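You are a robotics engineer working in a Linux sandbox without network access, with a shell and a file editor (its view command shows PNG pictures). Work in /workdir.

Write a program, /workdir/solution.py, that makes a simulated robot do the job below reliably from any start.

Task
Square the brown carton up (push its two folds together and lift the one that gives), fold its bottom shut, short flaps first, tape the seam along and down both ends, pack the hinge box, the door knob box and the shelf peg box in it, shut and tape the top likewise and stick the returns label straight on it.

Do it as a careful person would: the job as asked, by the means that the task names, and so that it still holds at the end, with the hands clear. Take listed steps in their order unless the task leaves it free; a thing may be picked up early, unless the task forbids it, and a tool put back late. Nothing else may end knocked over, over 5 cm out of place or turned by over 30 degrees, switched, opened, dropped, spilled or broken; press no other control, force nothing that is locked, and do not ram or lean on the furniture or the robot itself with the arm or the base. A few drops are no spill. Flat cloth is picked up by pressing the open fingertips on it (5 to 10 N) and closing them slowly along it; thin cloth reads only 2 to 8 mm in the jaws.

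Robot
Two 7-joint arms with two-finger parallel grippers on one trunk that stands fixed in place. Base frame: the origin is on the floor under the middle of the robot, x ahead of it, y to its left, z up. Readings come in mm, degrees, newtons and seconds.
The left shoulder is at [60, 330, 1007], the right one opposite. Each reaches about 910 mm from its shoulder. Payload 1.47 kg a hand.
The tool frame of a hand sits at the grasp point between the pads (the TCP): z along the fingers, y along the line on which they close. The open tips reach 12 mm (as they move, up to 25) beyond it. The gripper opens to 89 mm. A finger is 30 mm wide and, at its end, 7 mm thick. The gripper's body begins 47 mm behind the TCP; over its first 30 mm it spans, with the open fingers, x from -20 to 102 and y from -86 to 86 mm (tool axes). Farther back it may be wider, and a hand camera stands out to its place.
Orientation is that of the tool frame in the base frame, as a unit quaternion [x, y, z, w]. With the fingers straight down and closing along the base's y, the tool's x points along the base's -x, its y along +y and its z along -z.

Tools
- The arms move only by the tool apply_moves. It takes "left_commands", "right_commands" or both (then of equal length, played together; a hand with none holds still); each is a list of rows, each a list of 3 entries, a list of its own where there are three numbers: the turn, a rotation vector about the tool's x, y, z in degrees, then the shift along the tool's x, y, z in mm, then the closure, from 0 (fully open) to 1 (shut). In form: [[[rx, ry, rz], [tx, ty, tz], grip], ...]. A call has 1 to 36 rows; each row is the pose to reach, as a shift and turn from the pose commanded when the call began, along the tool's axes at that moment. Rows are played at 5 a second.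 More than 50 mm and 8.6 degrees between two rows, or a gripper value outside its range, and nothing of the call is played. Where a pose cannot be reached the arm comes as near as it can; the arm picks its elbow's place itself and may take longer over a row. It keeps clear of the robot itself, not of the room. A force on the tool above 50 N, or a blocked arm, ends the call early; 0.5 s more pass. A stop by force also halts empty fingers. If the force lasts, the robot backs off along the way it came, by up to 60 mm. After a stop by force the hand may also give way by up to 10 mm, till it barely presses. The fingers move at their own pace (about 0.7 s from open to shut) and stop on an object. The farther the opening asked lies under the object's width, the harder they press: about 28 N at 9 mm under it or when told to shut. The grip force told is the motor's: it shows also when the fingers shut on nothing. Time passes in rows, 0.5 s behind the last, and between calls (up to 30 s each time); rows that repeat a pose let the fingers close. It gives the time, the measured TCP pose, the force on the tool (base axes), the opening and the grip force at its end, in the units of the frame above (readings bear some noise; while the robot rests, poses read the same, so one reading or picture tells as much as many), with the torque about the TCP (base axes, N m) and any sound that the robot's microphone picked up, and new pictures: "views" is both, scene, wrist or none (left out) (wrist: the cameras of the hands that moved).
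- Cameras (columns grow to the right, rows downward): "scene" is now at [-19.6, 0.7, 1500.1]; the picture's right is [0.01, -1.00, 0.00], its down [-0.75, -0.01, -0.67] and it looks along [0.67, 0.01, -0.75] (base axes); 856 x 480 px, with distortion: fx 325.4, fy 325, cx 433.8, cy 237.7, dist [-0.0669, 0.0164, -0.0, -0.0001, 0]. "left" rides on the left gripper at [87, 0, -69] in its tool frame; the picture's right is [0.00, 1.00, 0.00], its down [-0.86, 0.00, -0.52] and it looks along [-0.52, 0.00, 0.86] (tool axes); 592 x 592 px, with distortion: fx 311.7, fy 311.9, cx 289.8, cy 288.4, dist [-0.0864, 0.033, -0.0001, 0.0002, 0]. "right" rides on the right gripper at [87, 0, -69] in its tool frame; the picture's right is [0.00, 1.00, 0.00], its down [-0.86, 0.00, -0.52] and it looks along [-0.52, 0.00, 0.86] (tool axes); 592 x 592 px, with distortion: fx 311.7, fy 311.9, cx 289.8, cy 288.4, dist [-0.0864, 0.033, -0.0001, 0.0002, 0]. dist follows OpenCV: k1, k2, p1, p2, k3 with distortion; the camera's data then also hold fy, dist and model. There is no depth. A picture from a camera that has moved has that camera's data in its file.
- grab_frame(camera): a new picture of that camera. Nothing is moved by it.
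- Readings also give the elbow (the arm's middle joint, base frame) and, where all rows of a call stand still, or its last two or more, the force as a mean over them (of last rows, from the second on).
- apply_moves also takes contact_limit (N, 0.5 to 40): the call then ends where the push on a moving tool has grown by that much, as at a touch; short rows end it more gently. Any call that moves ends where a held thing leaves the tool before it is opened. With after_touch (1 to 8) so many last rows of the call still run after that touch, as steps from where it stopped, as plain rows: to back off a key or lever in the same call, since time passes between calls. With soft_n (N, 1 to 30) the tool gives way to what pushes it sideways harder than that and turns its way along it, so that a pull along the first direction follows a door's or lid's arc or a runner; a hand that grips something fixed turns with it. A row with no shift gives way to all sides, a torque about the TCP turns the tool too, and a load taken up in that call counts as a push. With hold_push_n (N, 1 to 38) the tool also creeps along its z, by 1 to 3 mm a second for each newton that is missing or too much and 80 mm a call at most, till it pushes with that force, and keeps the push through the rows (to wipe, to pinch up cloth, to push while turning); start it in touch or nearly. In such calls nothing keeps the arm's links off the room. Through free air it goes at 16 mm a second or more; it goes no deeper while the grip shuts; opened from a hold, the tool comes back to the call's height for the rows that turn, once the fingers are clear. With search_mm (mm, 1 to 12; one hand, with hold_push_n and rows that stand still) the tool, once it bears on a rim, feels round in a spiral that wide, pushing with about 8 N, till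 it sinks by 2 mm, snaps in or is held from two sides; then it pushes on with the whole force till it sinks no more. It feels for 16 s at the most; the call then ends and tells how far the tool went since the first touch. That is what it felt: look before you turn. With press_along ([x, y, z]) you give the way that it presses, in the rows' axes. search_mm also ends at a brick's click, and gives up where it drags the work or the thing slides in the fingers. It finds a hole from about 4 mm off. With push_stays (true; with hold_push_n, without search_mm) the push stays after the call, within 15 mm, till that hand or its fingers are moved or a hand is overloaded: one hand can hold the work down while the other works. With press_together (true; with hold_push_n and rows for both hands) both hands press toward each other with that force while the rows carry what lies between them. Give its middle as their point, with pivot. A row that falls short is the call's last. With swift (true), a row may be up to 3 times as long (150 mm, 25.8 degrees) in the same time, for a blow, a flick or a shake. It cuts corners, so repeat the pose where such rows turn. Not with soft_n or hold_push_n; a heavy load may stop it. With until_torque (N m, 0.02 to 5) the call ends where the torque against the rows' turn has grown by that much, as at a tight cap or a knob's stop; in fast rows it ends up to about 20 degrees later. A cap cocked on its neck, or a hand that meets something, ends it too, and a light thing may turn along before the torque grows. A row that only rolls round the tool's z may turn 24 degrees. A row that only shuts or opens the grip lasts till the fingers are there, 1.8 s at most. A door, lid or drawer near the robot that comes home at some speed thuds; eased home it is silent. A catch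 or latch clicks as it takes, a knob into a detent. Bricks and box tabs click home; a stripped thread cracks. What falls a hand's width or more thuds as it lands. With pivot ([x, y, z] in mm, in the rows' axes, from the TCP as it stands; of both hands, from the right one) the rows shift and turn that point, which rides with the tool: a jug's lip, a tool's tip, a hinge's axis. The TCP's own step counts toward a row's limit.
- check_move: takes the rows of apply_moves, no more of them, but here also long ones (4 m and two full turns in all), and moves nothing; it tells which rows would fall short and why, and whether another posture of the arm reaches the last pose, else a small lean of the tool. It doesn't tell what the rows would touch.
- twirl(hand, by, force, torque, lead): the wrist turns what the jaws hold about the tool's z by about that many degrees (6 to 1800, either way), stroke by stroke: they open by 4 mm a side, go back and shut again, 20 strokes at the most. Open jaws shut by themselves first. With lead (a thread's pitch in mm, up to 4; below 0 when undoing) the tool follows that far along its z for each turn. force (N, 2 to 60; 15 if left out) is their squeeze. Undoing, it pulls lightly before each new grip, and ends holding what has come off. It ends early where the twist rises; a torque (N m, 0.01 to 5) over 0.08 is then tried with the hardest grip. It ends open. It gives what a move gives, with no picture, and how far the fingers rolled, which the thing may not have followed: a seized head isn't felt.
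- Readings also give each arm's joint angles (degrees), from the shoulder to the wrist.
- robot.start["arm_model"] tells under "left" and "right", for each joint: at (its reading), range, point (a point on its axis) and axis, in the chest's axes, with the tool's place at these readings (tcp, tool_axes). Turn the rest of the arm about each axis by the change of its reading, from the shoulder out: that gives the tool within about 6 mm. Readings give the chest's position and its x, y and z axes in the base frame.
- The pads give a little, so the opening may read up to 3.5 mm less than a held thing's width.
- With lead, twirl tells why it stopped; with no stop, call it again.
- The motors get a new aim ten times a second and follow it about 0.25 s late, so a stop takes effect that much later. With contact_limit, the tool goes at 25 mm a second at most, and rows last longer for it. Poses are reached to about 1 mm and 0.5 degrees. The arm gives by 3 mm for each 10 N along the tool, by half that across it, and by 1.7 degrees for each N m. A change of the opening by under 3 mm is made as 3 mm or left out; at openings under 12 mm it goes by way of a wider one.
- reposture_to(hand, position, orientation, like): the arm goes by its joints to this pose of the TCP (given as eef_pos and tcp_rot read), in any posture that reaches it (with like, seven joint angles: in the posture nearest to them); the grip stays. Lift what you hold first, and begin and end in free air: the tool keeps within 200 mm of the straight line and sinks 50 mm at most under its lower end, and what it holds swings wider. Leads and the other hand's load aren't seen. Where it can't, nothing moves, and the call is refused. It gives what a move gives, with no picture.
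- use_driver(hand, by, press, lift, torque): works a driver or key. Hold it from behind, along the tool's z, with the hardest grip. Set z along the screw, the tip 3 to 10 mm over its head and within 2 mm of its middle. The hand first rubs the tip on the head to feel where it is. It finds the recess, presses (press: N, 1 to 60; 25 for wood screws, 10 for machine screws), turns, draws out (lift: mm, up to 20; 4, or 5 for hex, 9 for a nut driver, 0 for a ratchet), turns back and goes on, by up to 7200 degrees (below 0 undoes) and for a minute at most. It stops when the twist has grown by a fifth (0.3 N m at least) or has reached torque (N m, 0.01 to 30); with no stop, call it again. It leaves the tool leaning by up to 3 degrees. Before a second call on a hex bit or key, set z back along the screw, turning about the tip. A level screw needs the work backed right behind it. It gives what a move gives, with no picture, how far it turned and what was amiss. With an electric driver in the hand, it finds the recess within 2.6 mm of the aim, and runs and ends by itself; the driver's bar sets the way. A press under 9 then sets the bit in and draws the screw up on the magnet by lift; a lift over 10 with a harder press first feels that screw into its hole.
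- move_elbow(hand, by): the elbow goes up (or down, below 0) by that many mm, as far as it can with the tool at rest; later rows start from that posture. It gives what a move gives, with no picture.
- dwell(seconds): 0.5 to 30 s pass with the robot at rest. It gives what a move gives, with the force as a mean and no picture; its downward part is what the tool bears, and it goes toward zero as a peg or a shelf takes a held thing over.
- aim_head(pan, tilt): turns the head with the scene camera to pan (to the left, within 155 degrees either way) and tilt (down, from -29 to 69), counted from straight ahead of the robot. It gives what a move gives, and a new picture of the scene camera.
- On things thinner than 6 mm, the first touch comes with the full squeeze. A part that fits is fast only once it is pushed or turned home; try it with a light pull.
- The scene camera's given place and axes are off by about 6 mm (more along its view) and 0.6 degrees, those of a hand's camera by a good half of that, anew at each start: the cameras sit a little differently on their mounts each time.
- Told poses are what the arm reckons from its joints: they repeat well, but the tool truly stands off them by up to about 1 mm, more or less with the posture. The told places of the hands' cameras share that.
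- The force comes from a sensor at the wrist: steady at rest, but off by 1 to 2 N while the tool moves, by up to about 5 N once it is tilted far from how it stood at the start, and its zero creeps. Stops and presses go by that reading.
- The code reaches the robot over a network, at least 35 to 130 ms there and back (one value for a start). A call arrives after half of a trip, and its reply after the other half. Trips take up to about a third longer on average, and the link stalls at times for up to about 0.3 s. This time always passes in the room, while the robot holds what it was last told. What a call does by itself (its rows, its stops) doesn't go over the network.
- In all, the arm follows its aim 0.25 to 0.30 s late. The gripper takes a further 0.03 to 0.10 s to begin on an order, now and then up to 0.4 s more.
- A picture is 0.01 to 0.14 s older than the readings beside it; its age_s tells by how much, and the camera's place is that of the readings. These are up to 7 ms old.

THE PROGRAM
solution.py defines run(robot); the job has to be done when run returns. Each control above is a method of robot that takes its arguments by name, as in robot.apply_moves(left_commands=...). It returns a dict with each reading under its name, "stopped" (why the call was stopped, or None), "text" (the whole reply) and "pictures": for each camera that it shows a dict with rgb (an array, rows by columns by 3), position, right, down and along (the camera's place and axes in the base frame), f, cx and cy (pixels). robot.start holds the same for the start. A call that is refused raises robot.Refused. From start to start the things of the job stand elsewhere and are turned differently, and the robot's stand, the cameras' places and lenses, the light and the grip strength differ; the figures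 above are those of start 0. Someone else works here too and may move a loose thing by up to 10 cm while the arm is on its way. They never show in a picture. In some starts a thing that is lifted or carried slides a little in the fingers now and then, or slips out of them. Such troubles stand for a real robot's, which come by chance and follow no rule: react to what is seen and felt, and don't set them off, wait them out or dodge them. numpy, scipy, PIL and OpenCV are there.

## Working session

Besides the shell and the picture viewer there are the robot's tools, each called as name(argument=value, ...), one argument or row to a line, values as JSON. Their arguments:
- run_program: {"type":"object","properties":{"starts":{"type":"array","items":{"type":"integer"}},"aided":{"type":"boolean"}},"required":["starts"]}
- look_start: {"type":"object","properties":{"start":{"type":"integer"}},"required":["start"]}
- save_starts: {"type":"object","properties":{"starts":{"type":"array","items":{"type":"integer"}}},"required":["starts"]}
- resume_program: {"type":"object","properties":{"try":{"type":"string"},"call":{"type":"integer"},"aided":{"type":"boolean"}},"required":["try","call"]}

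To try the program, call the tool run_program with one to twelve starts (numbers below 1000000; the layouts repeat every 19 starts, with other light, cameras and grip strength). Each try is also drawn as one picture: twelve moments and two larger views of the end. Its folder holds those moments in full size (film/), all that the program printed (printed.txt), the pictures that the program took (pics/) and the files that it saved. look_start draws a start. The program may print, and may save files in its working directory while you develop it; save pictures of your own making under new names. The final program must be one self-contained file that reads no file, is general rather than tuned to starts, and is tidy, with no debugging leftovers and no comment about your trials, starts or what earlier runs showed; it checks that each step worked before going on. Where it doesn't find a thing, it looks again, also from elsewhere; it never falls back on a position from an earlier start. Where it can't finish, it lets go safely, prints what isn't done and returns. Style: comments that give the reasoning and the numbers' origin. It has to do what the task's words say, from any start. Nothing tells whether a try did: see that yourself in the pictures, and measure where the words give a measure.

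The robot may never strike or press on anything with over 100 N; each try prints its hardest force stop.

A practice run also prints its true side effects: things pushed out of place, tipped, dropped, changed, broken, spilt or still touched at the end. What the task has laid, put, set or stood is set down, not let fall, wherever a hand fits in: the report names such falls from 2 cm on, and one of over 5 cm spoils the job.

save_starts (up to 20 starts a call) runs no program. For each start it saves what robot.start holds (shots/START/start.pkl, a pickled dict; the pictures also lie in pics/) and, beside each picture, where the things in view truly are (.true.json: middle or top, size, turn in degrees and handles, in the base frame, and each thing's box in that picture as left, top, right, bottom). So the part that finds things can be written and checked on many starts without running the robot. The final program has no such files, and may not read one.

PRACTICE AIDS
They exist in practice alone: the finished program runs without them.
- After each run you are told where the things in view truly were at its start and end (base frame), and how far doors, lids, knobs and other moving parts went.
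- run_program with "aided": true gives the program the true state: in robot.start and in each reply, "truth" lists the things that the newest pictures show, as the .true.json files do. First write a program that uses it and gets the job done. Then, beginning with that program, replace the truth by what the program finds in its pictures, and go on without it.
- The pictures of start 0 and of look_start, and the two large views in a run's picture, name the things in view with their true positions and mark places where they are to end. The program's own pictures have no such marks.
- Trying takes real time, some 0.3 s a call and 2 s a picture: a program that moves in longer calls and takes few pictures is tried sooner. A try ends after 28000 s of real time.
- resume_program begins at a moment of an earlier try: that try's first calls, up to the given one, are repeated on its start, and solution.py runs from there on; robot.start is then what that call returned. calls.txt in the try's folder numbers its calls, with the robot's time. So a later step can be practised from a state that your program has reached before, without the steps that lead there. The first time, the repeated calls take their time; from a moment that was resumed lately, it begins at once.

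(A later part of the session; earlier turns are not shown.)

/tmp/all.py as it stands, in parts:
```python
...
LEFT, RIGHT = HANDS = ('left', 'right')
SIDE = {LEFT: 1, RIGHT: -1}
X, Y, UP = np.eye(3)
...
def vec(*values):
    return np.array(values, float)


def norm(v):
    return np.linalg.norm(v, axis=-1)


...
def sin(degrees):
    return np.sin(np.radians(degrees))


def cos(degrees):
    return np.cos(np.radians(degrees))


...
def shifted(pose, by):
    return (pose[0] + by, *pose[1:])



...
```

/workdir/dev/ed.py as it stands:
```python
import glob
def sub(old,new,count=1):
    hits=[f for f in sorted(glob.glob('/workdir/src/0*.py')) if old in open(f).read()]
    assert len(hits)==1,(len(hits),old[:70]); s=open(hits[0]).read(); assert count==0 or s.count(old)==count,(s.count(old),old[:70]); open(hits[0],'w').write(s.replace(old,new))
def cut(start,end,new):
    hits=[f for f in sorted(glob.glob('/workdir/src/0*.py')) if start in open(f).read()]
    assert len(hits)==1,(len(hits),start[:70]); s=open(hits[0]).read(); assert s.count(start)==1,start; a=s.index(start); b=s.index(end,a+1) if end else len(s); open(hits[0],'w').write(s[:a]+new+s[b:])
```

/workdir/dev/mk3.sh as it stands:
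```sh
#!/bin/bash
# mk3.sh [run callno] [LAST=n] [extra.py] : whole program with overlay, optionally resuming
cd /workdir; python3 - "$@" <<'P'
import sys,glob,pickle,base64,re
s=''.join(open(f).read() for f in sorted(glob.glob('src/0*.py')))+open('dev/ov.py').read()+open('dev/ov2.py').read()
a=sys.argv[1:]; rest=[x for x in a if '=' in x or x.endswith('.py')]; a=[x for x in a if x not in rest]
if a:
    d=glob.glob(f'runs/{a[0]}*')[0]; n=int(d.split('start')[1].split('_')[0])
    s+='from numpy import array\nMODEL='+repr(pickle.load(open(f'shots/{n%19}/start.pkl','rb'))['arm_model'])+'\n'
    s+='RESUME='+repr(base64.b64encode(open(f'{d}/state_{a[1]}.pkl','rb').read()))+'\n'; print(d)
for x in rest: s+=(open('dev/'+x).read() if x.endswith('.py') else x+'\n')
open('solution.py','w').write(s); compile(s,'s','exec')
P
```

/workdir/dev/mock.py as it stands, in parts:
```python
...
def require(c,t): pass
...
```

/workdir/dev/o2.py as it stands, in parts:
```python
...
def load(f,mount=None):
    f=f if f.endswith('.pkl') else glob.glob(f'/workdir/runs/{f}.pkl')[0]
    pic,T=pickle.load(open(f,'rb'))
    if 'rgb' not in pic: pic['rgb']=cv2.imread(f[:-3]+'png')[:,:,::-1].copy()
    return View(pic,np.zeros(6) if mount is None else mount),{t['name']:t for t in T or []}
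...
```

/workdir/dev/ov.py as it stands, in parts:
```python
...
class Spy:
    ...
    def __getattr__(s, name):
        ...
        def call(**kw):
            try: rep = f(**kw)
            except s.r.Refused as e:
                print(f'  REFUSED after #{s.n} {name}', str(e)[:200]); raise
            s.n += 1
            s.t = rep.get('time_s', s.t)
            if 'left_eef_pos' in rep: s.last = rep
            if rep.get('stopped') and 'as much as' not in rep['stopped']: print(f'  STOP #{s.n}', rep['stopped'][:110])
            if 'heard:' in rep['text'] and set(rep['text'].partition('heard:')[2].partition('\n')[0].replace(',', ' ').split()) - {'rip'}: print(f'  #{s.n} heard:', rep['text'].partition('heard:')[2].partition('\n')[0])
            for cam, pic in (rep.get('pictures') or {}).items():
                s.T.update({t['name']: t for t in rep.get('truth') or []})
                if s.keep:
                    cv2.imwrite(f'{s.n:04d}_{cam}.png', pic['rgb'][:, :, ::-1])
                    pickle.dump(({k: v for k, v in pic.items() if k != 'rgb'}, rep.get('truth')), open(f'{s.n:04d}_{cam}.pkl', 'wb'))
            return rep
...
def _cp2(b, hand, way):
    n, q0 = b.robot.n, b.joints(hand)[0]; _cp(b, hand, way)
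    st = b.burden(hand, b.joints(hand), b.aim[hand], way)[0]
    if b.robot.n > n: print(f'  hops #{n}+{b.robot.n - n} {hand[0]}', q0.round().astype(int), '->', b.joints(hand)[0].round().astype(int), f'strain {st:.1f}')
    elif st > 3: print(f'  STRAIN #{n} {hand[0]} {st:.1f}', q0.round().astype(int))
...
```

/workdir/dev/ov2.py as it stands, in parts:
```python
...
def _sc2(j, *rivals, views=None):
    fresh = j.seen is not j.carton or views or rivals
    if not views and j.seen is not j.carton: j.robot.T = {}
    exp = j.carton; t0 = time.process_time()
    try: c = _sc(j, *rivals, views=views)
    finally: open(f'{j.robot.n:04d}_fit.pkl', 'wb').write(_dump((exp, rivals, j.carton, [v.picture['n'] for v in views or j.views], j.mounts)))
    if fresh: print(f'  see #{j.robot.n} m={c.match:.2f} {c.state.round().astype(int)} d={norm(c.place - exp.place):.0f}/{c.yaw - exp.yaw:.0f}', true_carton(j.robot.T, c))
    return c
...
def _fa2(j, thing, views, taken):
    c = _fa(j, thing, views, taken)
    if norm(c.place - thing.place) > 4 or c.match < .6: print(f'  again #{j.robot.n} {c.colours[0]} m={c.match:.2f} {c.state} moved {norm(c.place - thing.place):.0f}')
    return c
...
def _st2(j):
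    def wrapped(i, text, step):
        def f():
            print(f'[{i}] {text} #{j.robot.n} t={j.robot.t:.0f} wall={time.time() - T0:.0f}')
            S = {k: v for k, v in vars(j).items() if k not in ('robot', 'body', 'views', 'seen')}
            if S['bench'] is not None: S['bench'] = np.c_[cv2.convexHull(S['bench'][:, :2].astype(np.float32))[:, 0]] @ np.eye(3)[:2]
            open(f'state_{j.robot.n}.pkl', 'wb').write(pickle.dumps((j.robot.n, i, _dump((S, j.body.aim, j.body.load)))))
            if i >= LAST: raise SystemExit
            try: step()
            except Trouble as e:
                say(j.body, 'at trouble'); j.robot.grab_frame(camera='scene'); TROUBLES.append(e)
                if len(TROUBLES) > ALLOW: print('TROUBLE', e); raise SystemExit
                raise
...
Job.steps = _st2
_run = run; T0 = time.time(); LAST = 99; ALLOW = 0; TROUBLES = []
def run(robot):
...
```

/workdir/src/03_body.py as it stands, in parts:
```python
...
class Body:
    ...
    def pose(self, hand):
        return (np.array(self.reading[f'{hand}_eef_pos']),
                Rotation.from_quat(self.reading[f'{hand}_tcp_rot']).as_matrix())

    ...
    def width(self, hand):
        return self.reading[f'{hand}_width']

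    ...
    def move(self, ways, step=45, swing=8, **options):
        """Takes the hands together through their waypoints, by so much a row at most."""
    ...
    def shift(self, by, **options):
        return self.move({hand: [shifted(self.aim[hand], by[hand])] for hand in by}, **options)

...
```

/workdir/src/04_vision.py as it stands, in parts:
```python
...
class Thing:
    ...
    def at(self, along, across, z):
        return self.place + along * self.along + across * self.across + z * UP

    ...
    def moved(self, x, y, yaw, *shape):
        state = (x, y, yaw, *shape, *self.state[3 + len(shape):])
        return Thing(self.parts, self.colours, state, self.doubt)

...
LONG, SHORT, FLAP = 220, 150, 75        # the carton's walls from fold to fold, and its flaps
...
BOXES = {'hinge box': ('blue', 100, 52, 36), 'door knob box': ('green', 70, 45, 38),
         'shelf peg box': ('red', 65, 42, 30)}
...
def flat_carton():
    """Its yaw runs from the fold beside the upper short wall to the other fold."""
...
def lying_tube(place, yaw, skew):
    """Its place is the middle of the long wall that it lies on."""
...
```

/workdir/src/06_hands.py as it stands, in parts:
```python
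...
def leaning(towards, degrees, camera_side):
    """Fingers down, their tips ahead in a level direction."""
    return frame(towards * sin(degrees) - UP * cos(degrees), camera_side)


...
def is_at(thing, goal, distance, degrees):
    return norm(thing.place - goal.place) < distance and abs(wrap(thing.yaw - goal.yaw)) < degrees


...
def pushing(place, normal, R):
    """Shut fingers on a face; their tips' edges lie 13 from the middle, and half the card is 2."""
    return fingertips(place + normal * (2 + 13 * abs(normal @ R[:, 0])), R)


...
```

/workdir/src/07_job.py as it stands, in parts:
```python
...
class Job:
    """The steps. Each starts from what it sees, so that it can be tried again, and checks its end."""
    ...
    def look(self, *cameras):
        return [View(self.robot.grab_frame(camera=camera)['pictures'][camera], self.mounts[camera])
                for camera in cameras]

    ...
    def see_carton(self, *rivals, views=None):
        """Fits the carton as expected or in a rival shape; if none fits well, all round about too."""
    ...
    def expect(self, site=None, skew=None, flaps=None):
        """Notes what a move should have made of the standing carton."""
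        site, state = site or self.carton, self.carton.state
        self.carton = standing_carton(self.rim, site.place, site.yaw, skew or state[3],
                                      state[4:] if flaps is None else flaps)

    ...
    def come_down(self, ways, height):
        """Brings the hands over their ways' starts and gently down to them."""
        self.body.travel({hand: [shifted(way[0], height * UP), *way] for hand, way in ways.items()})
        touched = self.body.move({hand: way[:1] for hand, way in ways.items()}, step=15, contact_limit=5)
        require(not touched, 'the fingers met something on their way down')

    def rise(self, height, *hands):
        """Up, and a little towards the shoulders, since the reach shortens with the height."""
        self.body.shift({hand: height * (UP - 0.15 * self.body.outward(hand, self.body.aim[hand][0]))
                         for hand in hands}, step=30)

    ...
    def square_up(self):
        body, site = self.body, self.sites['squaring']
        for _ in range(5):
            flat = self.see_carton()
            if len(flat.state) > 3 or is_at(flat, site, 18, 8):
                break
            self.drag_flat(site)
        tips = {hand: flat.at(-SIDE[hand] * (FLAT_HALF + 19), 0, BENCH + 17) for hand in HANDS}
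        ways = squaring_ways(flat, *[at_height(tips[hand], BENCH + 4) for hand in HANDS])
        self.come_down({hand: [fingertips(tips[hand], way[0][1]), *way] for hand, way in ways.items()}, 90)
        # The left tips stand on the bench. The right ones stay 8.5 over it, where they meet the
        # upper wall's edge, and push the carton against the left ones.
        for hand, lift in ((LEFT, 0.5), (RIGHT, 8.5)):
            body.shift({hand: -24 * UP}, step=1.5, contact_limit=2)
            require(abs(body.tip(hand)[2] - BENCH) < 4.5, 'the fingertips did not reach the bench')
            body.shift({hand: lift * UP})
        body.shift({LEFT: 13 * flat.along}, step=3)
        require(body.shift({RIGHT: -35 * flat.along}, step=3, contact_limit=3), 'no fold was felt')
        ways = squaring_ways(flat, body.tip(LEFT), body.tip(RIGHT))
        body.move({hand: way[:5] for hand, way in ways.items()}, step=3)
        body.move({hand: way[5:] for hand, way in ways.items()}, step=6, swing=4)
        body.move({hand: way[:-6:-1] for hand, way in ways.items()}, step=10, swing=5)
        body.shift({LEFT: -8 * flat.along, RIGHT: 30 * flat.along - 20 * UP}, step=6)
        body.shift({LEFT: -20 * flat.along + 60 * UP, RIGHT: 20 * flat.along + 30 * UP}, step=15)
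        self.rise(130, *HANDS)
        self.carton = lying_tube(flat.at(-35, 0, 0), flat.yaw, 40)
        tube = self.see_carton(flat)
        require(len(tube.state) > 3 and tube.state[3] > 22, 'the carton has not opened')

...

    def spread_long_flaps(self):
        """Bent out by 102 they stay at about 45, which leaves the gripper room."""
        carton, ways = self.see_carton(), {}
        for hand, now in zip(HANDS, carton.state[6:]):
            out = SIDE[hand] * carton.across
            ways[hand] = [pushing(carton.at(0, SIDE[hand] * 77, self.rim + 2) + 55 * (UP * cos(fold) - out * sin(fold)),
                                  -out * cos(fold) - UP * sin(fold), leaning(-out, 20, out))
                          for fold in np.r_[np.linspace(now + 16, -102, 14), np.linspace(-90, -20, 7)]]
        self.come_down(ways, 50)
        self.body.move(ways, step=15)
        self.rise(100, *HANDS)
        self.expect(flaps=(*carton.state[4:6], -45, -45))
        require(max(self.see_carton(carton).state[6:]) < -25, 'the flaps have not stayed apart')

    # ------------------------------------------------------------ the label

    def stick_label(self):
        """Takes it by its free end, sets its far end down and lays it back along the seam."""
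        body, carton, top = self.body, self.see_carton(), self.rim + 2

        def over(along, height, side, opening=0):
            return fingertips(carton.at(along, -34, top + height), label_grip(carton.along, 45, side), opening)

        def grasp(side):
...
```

View /workdir/runs/061_start0/film.png

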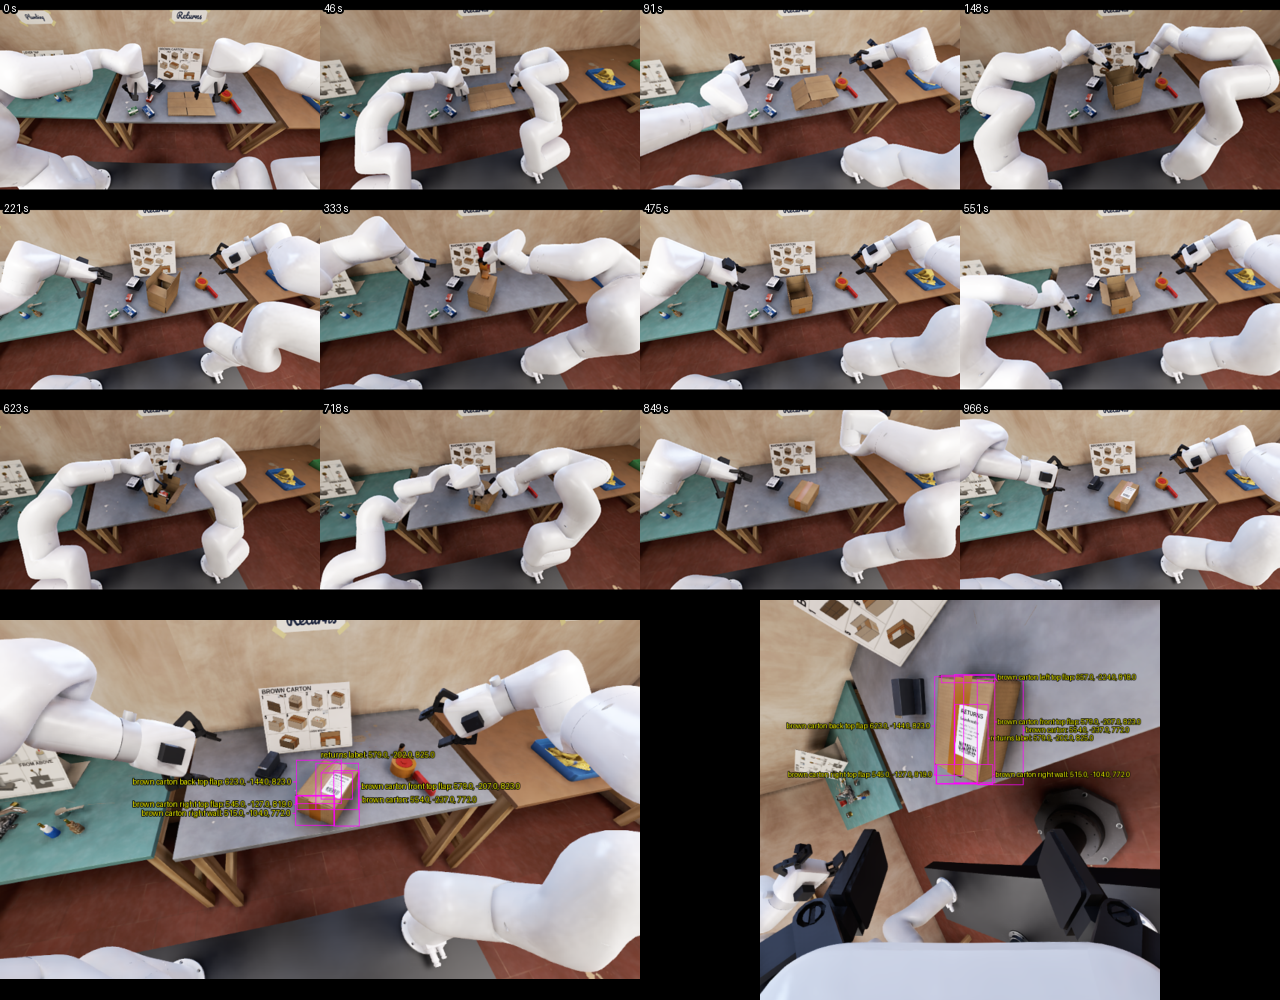

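```bash
cd /workdir; ls runs/061_start0/film; tail -c 1500 runs/061_start0/printed.txt; sed -n 270,284p runs/061_start1/calls.txt | cut -c1-200
```

```text
00_0s.png
01_46s.png
02_91s.png
03_148s.png
04_221s.png
05_333s.png
06_475s.png
07_551s.png
08_623s.png
09_718s.png
10_849s.png
11_966s.png
270 521.9 s apply_moves
271 521.9 s grab_frame
272 522.0 s grab_frame
273 522.1 s grab_frame
274 523.9 s apply_moves
275 528.0 s apply_moves
276 531.4 s apply_moves
277 536.1 s apply_moves
278 537.5 s apply_moves
279 540.1 s apply_moves
280 543.3 s apply_moves
281 543.3 s grab_frame
282 543.4 s grab_frame
283 543.5 s grab_frame
284 545.3 s grab_frame
```

```bash
cd /workdir; python3 - <<'P'
exec(open('/workdir/dev/ed.py').read())
cut('''    def spread_long_flaps(self):''','''    # ------------------------------------------------------------ the label''','''    def spread_long_flaps(self):
        """Bent out by 102 they stay at about 45, which leaves the gripper room. The light carton
        would follow the finger, so the other hand holds it back from inside, as low as it can."""
        for hand, other in (HANDS, HANDS[::-1]):
            carton = self.see_carton()
            folds, out = dict(zip(HANDS, carton.state[6:])), SIDE[hand] * carton.across
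            if folds[hand] < -35:
                continue
            hinge = carton.at(0, 0, self.rim + 2) + 77 * out
            way = [pushing(hinge + 55 * (UP * cos(fold) - out * sin(fold)),
                           -out * cos(fold) - UP * sin(fold), leaning(-out, 20, out))
                   for fold in np.r_[np.linspace(folds[hand] + 16, -102, 14), np.linspace(-90, -20, 7)]]
            stop = pushing(hinge - 152 * out + (-12 if folds[other] < -35 else 18) * UP, out, leaning(out, 6, -out))
            ways = {hand: way, other: [shifted(stop, 14 * out)] + [stop] * (len(way) - 1)}
            self.come_down(ways, 95)
            self.body.move(ways, step=15)
            self.body.shift({other: 10 * out})
            self.rise(120, *HANDS)
            self.expect(flaps=(*carton.state[4:6], *{**folds, hand: -45}.values()))
            self.see_carton(carton)
        require(max(self.carton.state[6:]) < -25, 'the flaps have not stayed apart')

''')
sub('''            if len(flat.state) > 3 or is_at(flat, site, 18, 8):
                break
''','''            if len(flat.state) > 3:
                if flat.state[3] > 22:
                    return
                flat = flat_carton().moved(*flat.at(SHORT / 2, 0, 0)[:2], flat.yaw)
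                break
            if is_at(flat, site, 18, 8):
                break
''')
sub("self.carton = lying_tube(flat.at(-35, 0, 0), flat.yaw, 40)","self.carton = lying_tube(flat.at(-35, 0, 0), flat.yaw, 40)")
s=open('dev/ov2.py').read()
s+='''
_rg = Job.return_gun
def gun_in_hand(j, tag):
    j.robot.T = {}; j.look(RIGHT); t = j.robot.T.get('red tape gun'); p, R = j.body.pose(RIGHT)
    if t: print(f'  gun {tag} #{j.robot.n} centre', R.T @ (vec(*t['centre']) - p), 'handle', R.T @ (vec(*t['handles'][0]) - p), 'w', j.body.width(RIGHT))
def _rg2(j): gun_in_hand(j, 'end'); _rg(j)
Job.return_gun = _rg2
_tg = Job.take_gun
def _tg2(j):
    g = _tg(j); gun_in_hand(j, 'taken'); return g
Job.take_gun = _tg2
_sb = Job.set_box_down
def _sb2(j, name, pose):
    j.robot.T = {}; j.look(LEFT); t = j.robot.T.get(name); p, R = j.body.pose(LEFT)
    if t: print(f'  box #{j.robot.n} off', R.T @ (vec(*t['centre']) - BOXES[name][3] / 2 * UP - p) - j.body.load[LEFT], 'tilt', t['tilt'], 'w', j.body.width(LEFT))
    _sb(j, name, pose)
Job.set_box_down = _sb2
'''
s=s.replace("if norm(c.place - thing.place) > 4 or c.match < .6:","if norm(c.place - thing.place) > 6 or c.match < .4:")
s=s.replace("    if fresh: print(f'  see","    if fresh and (c.match < .55 or norm(c.place - exp.place) > 8 or abs(c.yaw - exp.yaw) > 6 or VERBOSE or (len(c.state) > 3 and np.abs(c.state[3:] - np.resize(exp.state[3:], len(c.state) - 3)).max() > 16)): print(f'  see").replace("ALLOW = 0;","ALLOW = 0; VERBOSE = 0;")
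s=s.replace("print(f'[{i}] {text} #{j.robot.n} t={j.robot.t:.0f} wall={time.time() - T0:.0f}')","print(f'[{i}] #{j.robot.n}', end=' ')")
open('dev/ov2.py','w').write(s)
s=open('dev/ov.py').read()
s=s.replace("if b.robot.n > n: print(f'  hops","if b.robot.n > n and st > 3: print(f'  hops")
s=s.replace("- {'rip'}:","- {'rip', 'snap'}:")
open('dev/ov.py','w').write(s)
P
OMP_NUM_THREADS=1 python3 dev/mock.py 3 1 3 8 | cut -c1-170; dev/mk3.sh ALLOW=3
```

```text
1 squaring the carton up l 4.4 low@square_up+26 p=[ 653 -171  735] q=[   9   92   64   43  -22   48 -167] plan 3.8 hops 4
1 sticking the label on l 3.0 in@stick_label+32 p=[ 521 -151  858] q=[ 69  33 -20 117  16 -12  93] plan 3.5 hops 2
3 shutting and taping the top l 6.8 in@shut_and_tape+5 p=[ 581 -115  858] q=[-101  -54  123   83   54   55  169] plan 9.0 hops 2
3 shutting and taping the top r 4.4 sing@shut_and_tape+43 p=[ 562 -105 1012] q=[ 36  -3   1 133  79 -12  64] plan 2.9 hops 0
```

run_program(
  starts=[1,2,3,4,5,8],
  aided=true,
)

```text
start 1: the program ran to its end; ended at 814 s after 490 calls; force stops 0; side effects: none; picture: runs/062_start1/film.png
truly, at the start (base frame, mm): brown carton middle [684.0, -223.0, 722.0], turned -96.0 degrees; hinge box middle [562.0, 168.0, 738.0], turned -79.0 degrees; brown carton inside top [640.0, -219.0, 798.0], turned -96.0 degrees; door knob box middle [530.0, -119.0, 739.0], turned 173.0 degrees; shelf peg box middle [670.0, 206.0, 735.0], turned 4.0 degrees; returns label middle [699.0, 101.0, 795.0], turned -105.0 degrees; brown carton back bottom flap middle [581.0, -364.0, 731.0], turned to 0.0 degrees (shut 90.0, open 0.0); brown carton front bottom flap middle [596.0, -215.0, 722.0], turned to 0.0 degrees (shut 90.0, open 0.0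); brown carton left bottom flap middle [603.0, -180.0, 728.0], turned to 0.0 degrees (shut 90.0, open 0.0); label feeder middle [724.0, 94.0, 757.0], turned -105.0 degrees; brown carton right bottom flap middle [582.0, -399.0, 724.0], turned to -0.0 degrees (shut 90.0, open 0.0)
truly, at the end (base frame, mm): brown carton middle [605.0, -231.0, 772.0], turned -175.0 degrees; hinge box middle [566.0, -151.0, 744.0], turned -85.0 degrees; door knob box middle [627.0, -146.0, 746.0], turned 96.0 degrees; shelf peg box middle [670.0, 206.0, 735.0], turned 4.0 degrees; returns label middle [699.0, 101.0, 795.0], turned -105.0 degrees; brown carton back top flap middle [581.0, -47.0, 844.0], turned to -57.2 degrees (shut 90.0, open 0.0); label feeder middle [724.0, 94.0, 757.0], turned -105.0 degrees; brown carton front top flap middle [607.0, -258.0, 850.0], turned to -44.8 degrees (shut 90.0, open 0.0); brown carton right top flap middle [484.0, -166.0, 857.0], turned to 0.8 degrees (shut 90.0, open 0.0); brown carton back wall middle [584.0, -79.0, 772.0], turned to 92.5 degrees (shut 90.0, open 0.0); brown carton left top flap middle [706.0, -145.0, 857.0], turned to -0.1 degrees (shut 90.0, open 0.0); brown carton right wall middle [483.0, -166.0, 772.0], turned to 87.5 degrees (shut 90.0, open 0.0)
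truly, parts that move: brown carton back bottom flap turns from 90 (shut) to 0 (open) degrees: 0 at the start, -7.1 to 90.4 on the way, 90.2 at the end; brown carton front bottom flap turns from 90 (shut) to 0 (open) degrees: 0 at the start, -0.6 to 90.4 on the way, 90.2 at the end; brown carton left bottom flap turns from 90 (shut) to 0 (open) degrees: 0 at the start, -0.3 to 164.2 on the way, 89.9 at the end; brown carton right bottom flap turns from 90 (shut) to 0 (open) degrees: -0 at the start, -0.3 to 169.2 on the way, 89.9 at the end; brown carton back wall turns from 90 (shut) to 0 (open) degrees: 178 at the start, 45 to 178 on the way, 92.5 at the end; brown carton back top flap turns from 90 (shut) to 0 (open) degrees: 0 at the start, -107.5 to 2.6 on the way, -57.2 at the end; brown carton left wall turns from 90 (shut) to 0 (open) degrees: 2 at the start, 2 to 135 on the way, 87.5 at the end; brown carton front top flap turns from 90 (shut) to 0 (open) degrees: 0 at the start, -44.9 to 4.5 on the way, -44.8 at the end

start 2: the program ran to its end; ended at 1019 s after 557 calls; force stops 0; side effects: none; picture: runs/062_start2/film.png
truly, at the start (base frame, mm): brown carton middle [592.0, -164.0, 722.0], turned -93.0 degrees; hinge box middle [629.0, 196.0, 738.0], turned 149.0 degrees; brown carton inside top [548.0, -162.0, 798.0], turned -93.0 degrees; door knob box middle [586.0, 69.0, 739.0], turned 155.0 degrees; shelf peg box middle [535.0, 311.0, 735.0], turned -97.0 degrees; returns label middle [761.0, 106.0, 795.0], turned -86.0 degrees; brown carton left bottom flap middle [509.0, -125.0, 728.0], turned to 0.0 degrees (shut 90.0, open 0.0); brown carton front bottom flap middle [504.0, -160.0, 722.0], turned to 0.0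 degrees (shut 90.0, open 0.0); brown carton back bottom flap middle [495.0, -309.0, 731.0], turned to 0.0 degrees (shut 90.0, open 0.0); brown carton left wall middle [594.0, -129.0, 728.0], turned to 2.0 degrees (shut 90.0, open 0.0); brown carton back wall middle [584.0, -314.0, 731.0], turned to 178.0 degrees (shut 90.0, open 0.0); brown carton left top flap middle [679.0, -134.0, 728.0], turned to 0.0 degrees (shut 90.0, open 0.0); brown carton front top flap middle [681.0, -169.0, 722.0], turned to 0.0 degrees (shut 90.0, open 0.0); brown carton back top flap middle [673.0, -319.0, 731.0], turned to 0.0 degrees (shut 90.0, open 0.0)
truly, at the end (base frame, mm): brown carton middle [559.0, -232.0, 772.0], turned 141.0 degrees; returns label middle [583.0, -200.0, 825.0], turned -129.0 degrees; brown carton front top flap middle [583.0, -202.0, 823.0], turned to 90.3 degrees (shut 90.0, open 0.0); brown carton right top flap middle [549.0, -123.0, 819.0], turned to 90.0 degrees (shut 90.0, open 0.0); brown carton left top flap middle [662.0, -218.0, 819.0], turned to 90.0 degrees (shut 90.0, open 0.0); brown carton right wall middle [518.0, -100.0, 772.0], turned to 87.8 degrees (shut 90.0, open 0.0)
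truly, parts that move: brown carton left bottom flap turns from 90 (shut) to 0 (open) degrees: 0 at the start, -0.3 to 165.1 on the way, 89.7 at the end; brown carton front bottom flap turns from 90 (shut) to 0 (open) degrees: 0 at the start, -0.4 to 90.4 on the way, 90.1 at the end; brown carton back bottom flap turns from 90 (shut) to 0 (open) degrees: 0 at the start, -7 to 90.3 on the way, 90 at the end; brown carton left wall turns from 90 (shut) to 0 (open) degrees: 2 at the start, 2 to 135 on the way, 87.8 at the end; brown carton back wall turns from 90 (shut) to 0 (open) degrees: 178 at the start, 45 to 178 on the way, 92.2 at the end; brown carton left top flap turns from 90 (shut) to 0 (open) degrees: 0 at the start, -1.3 to 167.5 on the way, 90 at the end; brown carton front top flap turns from 90 (shut) to 0 (open) degrees: 0 at the start, -45.8 to 90.3 on the way, 90.3 at the end; brown carton back top flap turns from 90 (shut) to 0 (open) degrees: 0 at the start, -46.4 to 90.3 on the way, 90.3 at the end

start 3: the program ran to its end; ended at 823 s after 449 calls; force stops 0; side effects: none; picture: runs/062_start3/film.png
truly, at the start (base frame, mm): brown carton middle [660.0, -213.0, 722.0], turned -90.0 degrees; hinge box middle [632.0, 4.0, 738.0], turned -158.0 degrees; brown carton inside top [615.0, -213.0, 798.0], turned -90.0 degrees; door knob box middle [641.0, 107.0, 739.0], turned -49.0 degrees; shelf peg box middle [813.0, 167.0, 735.0], turned 23.0 degrees; returns label middle [840.0, 49.0, 795.0], turned -86.0 degrees; brown carton left bottom flap middle [575.0, -179.0, 728.0], turned to 0.0 degrees (shut 90.0, open 0.0); brown carton front bottom flap middle [571.0, -214.0, 722.0], turned to 0.0 degrees (shut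 90.0, open 0.0); brown carton back bottom flap middle [572.0, -364.0, 731.0], turned to 0.0 degrees (shut 90.0, open 0.0); brown carton left wall middle [660.0, -178.0, 728.0], turned to 2.0 degrees (shut 90.0, open 0.0); brown carton back wall middle [661.0, -363.0, 731.0], turned to 178.0 degrees (shut 90.0, open 0.0)
truly, at the end (base frame, mm): brown carton middle [616.0, -235.0, 846.0], turned -34.0 degrees; hinge box middle [694.0, 209.0, 738.0], turned -159.0 degrees; brown carton inside top [659.0, -171.0, 891.0], turned -34.0 degrees; door knob box middle [630.0, 297.0, 739.0], turned -80.0 degrees; shelf peg box middle [813.0, 167.0, 735.0], turned 23.0 degrees; returns label middle [840.0, 49.0, 795.0], turned -86.0 degrees; brown carton left bottom flap middle [599.0, -133.0, 893.0], turned to 90.0 degrees (shut 90.0, open 0.0); brown carton front bottom flap middle [637.0, -203.0, 897.0], turned to 90.2 degrees (shut 90.0, open 0.0); brown carton back bottom flap middle [686.0, -142.0, 897.0], turned to 90.3 degrees (shut 90.0, open 0.0); brown carton left wall middle [568.0, -110.0, 846.0], turned to 87.4 degrees (shut 90.0, open 0.0); brown carton back wall middle [707.0, -110.0, 846.0], turned to 92.6 degrees (shut 90.0, open 0.0); red tape gun middle [752.0, -652.0, 749.0], turned 15.0 degrees; brown carton left top flap middle [568.0, -110.0, 762.0], turned to -1.2 degrees (shut 90.0, open 0.0); brown carton front top flap middle [616.0, -234.0, 758.0], turned to 0.9 degrees (shut 90.0, open 0.0); brown carton back top flap middle [706.0, -112.0, 758.0], turned to 2.0 degrees (shut 90.0, open 0.0); brown carton right top flap middle [754.0, -234.0, 762.0], turned to 0.7 degrees (shut 90.0, open 0.0)
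truly, parts that move: brown carton left bottom flap turns from 90 (shut) to 0 (open) degrees: 0 at the start, -0.3 to 164.2 on the way, 90 at the end; brown carton front bottom flap turns from 90 (shut) to 0 (open) degrees: 0 at the start, -0.8 to 90.4 on the way, 90.2 at the end; brown carton back bottom flap turns from 90 (shut) to 0 (open) degrees: 0 at the start, -7.7 to 90.4 on the way, 90.3 at the end; brown carton left wall turns from 90 (shut) to 0 (open) degrees: 2 at the start, 2 to 135 on the way, 87.4 at the end; brown carton back wall turns from 90 (shut) to 0 (open) degrees: 178 at the start, 45 to 178 on the way, 92.6 at the end; brown carton back top flap turns from 90 (shut) to 0 (open) degrees: 0 at the start, -2.2 to 2.4 on the way, 2 at the end; brown carton front top flap turns from 90 (shut) to 0 (open) degrees: 0 at the start, -0.1 to 3.4 on the way, 0.9 at the end; brown carton left top flap turns from 90 (shut) to 0 (open) degrees: 0 at the start, -1.3 to 0 on the way, -1.2 at the end
solution.py:455: RuntimeWarning: invalid value encountered in divide
  return np.log(rgb[:, 0] / rgb[:, 2])

start 4: the program ran to its end; ended at 405 s after 238 calls; force stops 0; side effects: none; picture: runs/062_start4/film.png
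truly, at the start (base frame, mm): brown carton middle [638.0, 4.0, 722.0], turned -79.0 degrees; hinge box middle [469.0, 190.0, 738.0], turned 71.0 degrees; brown carton inside top [594.0, -4.0, 798.0], turned -79.0 degrees; door knob box middle [567.0, 163.0, 739.0], turned -3.0 degrees; shelf peg box middle [533.0, 310.0, 735.0], turned 56.0 degrees; returns label middle [703.0, 215.0, 795.0], turned -92.0 degrees; brown carton back bottom flap middle [579.0, -160.0, 731.0], turned to 0.0 degrees (shut 90.0, open 0.0); brown carton front bottom flap middle [550.0, -13.0, 722.0], turned to 0.0 degrees (shut 90.0, open 0.0); brown carton back wall middle [666.0, -143.0, 731.0], turned to 178.0 degrees (shut 90.0, open 0.0); brown carton left bottom flap middle [547.0, 23.0, 728.0], turned to 0.0 degrees (shut 90.0, open 0.0); brown carton left wall middle [631.0, 39.0, 728.0], turned to 2.0 degrees (shut 90.0, open 0.0); brown carton back top flap middle [753.0, -126.0, 731.0], turned to 0.0 degrees (shut 90.0, open 0.0); brown carton front top flap middle [725.0, 21.0, 722.0], turned to 0.0 degrees (shut 90.0, open 0.0); brown carton left top flap middle [714.0, 55.0, 728.0], turned to 0.0 degrees (shut 90.0, open 0.0); label feeder middle [729.0, 214.0, 757.0], turned -92.0 degrees; red tape gun middle [612.0, -456.0, 749.0], turned 10.0 degrees
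truly, at the end (base frame, mm): brown carton middle [548.0, -224.0, 846.0], turned -40.0 degrees; hinge box middle [469.0, 190.0, 738.0], turned 71.0 degrees; brown carton inside top [597.0, -165.0, 891.0], turned -40.0 degrees; door knob box middle [654.0, 366.0, 739.0], turned -3.0 degrees; shelf peg box middle [533.0, 310.0, 735.0], turned 56.0 degrees; returns label middle [703.0, 215.0, 795.0], turned -92.0 degrees; brown carton front bottom flap middle [548.0, -224.0, 935.0], turned to -0.0 degrees (shut 90.0, open 0.0); brown carton back bottom flap middle [650.0, -109.0, 935.0], turned to -0.1 degrees (shut 90.0, open 0.0); brown carton left bottom flap middle [542.0, -120.0, 888.0], turned to 97.3 degrees (shut 90.0, open 0.0); brown carton right bottom flap middle [656.0, -213.0, 888.0], turned to 98.3 degrees (shut 90.0, open 0.0); brown carton left wall middle [514.0, -94.0, 846.0], turned to 88.2 degrees (shut 90.0, open 0.0); brown carton back wall middle [650.0, -109.0, 846.0], turned to 91.8 degrees (shut 90.0, open 0.0); brown carton right wall middle [685.0, -238.0, 846.0], turned to 88.2 degrees (shut 90.0, open 0.0); brown carton front top flap middle [548.0, -224.0, 758.0], turned to 0.4 degrees (shut 90.0, open 0.0); brown carton left top flap middle [513.0, -94.0, 762.0], turned to -1.3 degrees (shut 90.0, open 0.0); brown carton back top flap middle [650.0, -109.0, 758.0], turned to 0.6 degrees (shut 90.0, open 0.0)
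truly, parts that move: brown carton back bottom flap turns from 90 (shut) to 0 (open) degrees: 0 at the start, -6.9 to 0.2 on the way, -0.1 at the end; brown carton front bottom flap turns from 90 (shut) to 0 (open) degrees: 0 at the start, -8.9 to 0.6 on the way, -0 at the end; brown carton back wall turns from 90 (shut) to 0 (open) degrees: 178 at the start, 45 to 178 on the way, 91.8 at the end; brown carton left bottom flap turns from 90 (shut) to 0 (open) degrees: 0 at the start, -0.5 to 166.2 on the way, 97.3 at the end; brown carton left wall turns from 90 (shut) to 0 (open) degrees: 2 at the start, 2 to 135 on the way, 88.2 at the end; brown carton back top flap turns from 90 (shut) to 0 (open) degrees: 0 at the start, -0.1 to 1.1 on the way, 0.6 at the end; brown carton front top flap turns from 90 (shut) to 0 (open) degrees: 0 at the start, -1.9 to 1.4 on the way, 0.4 at the end; brown carton left top flap turns from 90 (shut) to 0 (open) degrees: 0 at the start, -1.3 to 0 on the way, -1.3 at the end

start 5: the program ran to its end; ended at 1092 s after 606 calls; force stops 0; side effects: none; picture: runs/062_start5/film.png
truly, at the start (base frame, mm): brown carton middle [662.0, -134.0, 722.0], turned -88.0 degrees; hinge box middle [612.0, 40.0, 738.0], turned -179.0 degrees; brown carton inside top [617.0, -135.0, 798.0], turned -88.0 degrees; door knob box middle [649.0, 202.0, 739.0], turned -9.0 degrees; shelf peg box middle [717.0, 99.0, 735.0], turned -84.0 degrees; returns label middle [827.0, 38.0, 795.0], turned -114.0 degrees; brown carton back bottom flap middle [579.0, -287.0, 731.0], turned to 0.0 degrees (shut 90.0, open 0.0); brown carton front bottom flap middle [573.0, -137.0, 722.0], turned to 0.0 degrees (shut 90.0,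 open 0.0); brown carton back wall middle [668.0, -283.0, 731.0], turned to 178.0 degrees (shut 90.0, open 0.0); brown carton left bottom flap middle [576.0, -102.0, 728.0], turned to 0.0 degrees (shut 90.0, open 0.0); brown carton left wall middle [660.0, -98.0, 728.0], turned to 2.0 degrees (shut 90.0, open 0.0); brown carton back top flap middle [757.0, -280.0, 731.0], turned to 0.0 degrees (shut 90.0, open 0.0); brown carton front top flap middle [751.0, -130.0, 722.0], turned to 0.0 degrees (shut 90.0, open 0.0); brown carton left top flap middle [745.0, -95.0, 728.0], turned to 0.0 degrees (shut 90.0, open 0.0)
truly, at the end (base frame, mm): brown carton middle [555.0, -235.0, 772.0], turned 140.0 degrees; returns label middle [579.0, -200.0, 825.0], turned -130.0 degrees; brown carton front top flap middle [580.0, -205.0, 823.0], turned to 90.3 degrees (shut 90.0, open 0.0); brown carton left top flap middle [657.0, -222.0, 819.0], turned to 90.0 degrees (shut 90.0, open 0.0); brown carton right top flap middle [546.0, -126.0, 819.0], turned to 90.0 degrees (shut 90.0, open 0.0); brown carton right wall middle [516.0, -102.0, 772.0], turned to 87.5 degrees (shut 90.0, open 0.0)
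truly, parts that move: brown carton back bottom flap turns from 90 (shut) to 0 (open) degrees: 0 at the start, -7.3 to 90.4 on the way, 90 at the end; brown carton front bottom flap turns from 90 (shut) to 0 (open) degrees: 0 at the start, -0.1 to 90.4 on the way, 90.1 at the end; brown carton back wall turns from 90 (shut) to 0 (open) degrees: 178 at the start, 45 to 178 on the way, 92.5 at the end; brown carton left bottom flap turns from 90 (shut) to 0 (open) degrees: 0 at the start, -0.5 to 162.7 on the way, 89.7 at the end; brown carton left wall turns from 90 (shut) to 0 (open) degrees: 2 at the start, 2 to 135 on the way, 87.5 at the end; brown carton back top flap turns from 90 (shut) to 0 (open) degrees: 0 at the start, -50.4 to 90.3 on the way, 90.3 at the end; brown carton front top flap turns from 90 (shut) to 0 (open) degrees: 0 at the start, -44.7 to 90.3 on the way, 90.3 at the end; brown carton left top flap turns from 90 (shut) to 0 (open) degrees: 0 at the start, -1.2 to 168.1 on the way, 90 at the end

start 8: the program ran to its end; ended at 1052 s after 577 calls; force stops 0; side effects: none; picture: runs/062_start8/film.png
truly, at the start (base frame, mm): brown carton middle [691.0, -185.0, 722.0], turned -97.0 degrees; hinge box middle [585.0, 174.0, 738.0], turned -157.0 degrees; brown carton inside top [646.0, -180.0, 798.0], turned -97.0 degrees; door knob box middle [518.0, -54.0, 739.0], turned 45.0 degrees; shelf peg box middle [530.0, 48.0, 735.0], turned -145.0 degrees; returns label middle [713.0, 9.0, 795.0], turned -69.0 degrees; brown carton back bottom flap middle [585.0, -324.0, 731.0], turned to 0.0 degrees (shut 90.0, open 0.0); brown carton right bottom flap middle [585.0, -359.0, 724.0], turned to -0.0 degrees (shut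 90.0, open 0.0); brown carton front bottom flap middle [602.0, -175.0, 722.0], turned to 0.0 degrees (shut 90.0, open 0.0); brown carton left bottom flap middle [610.0, -140.0, 728.0], turned to 0.0 degrees (shut 90.0, open 0.0); brown carton back wall middle [674.0, -334.0, 731.0], turned to 178.0 degrees (shut 90.0, open 0.0)
truly, at the end (base frame, mm): brown carton middle [480.0, -320.0, 772.0], turned 140.0 degrees; returns label middle [504.0, -285.0, 825.0], turned -130.0 degrees; brown carton front top flap middle [505.0, -291.0, 823.0], turned to 90.3 degrees (shut 90.0, open 0.0); brown carton left top flap middle [583.0, -308.0, 819.0], turned to 90.4 degrees (shut 90.0, open 0.0); brown carton right top flap middle [472.0, -211.0, 819.0], turned to 90.0 degrees (shut 90.0, open 0.0); brown carton back top flap middle [550.0, -228.0, 823.0], turned to 90.3 degrees (shut 90.0, open 0.0); brown carton left wall middle [613.0, -331.0, 772.0], turned to 87.7 degrees (shut 90.0, open 0.0); brown carton right wall middle [442.0, -187.0, 772.0], turned to 87.7 degrees (shut 90.0, open 0.0); brown carton back wall middle [575.0, -199.0, 772.0], turned to 92.3 degrees (shut 90.0, open 0.0)
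truly, parts that move: brown carton back bottom flap turns from 90 (shut) to 0 (open) degrees: 0 at the start, -7.3 to 90.4 on the way, 90.1 at the end; brown carton right bottom flap turns from 90 (shut) to 0 (open) degrees: -0 at the start, -0.2 to 166.4 on the way, 89.8 at the end; brown carton front bottom flap turns from 90 (shut) to 0 (open) degrees: 0 at the start, 0 to 90.4 on the way, 90.1 at the end; brown carton left bottom flap turns from 90 (shut) to 0 (open) degrees: 0 at the start, -0.1 to 169.1 on the way, 89.7 at the end; brown carton back wall turns from 90 (shut) to 0 (open) degrees: 178 at the start, 45 to 178 on the way, 92.3 at the end; brown carton back top flap turns from 90 (shut) to 0 (open) degrees: 0 at the start, -45.4 to 90.4 on the way, 90.3 at the end; brown carton left wall turns from 90 (shut) to 0 (open) degrees: 2 at the start, 2 to 135 on the way, 87.7 at the end; brown carton left top flap turns from 90 (shut) to 0 (open) degrees: 0 at the start, -1.4 to 168.2 on the way, 90.4 at the end
```

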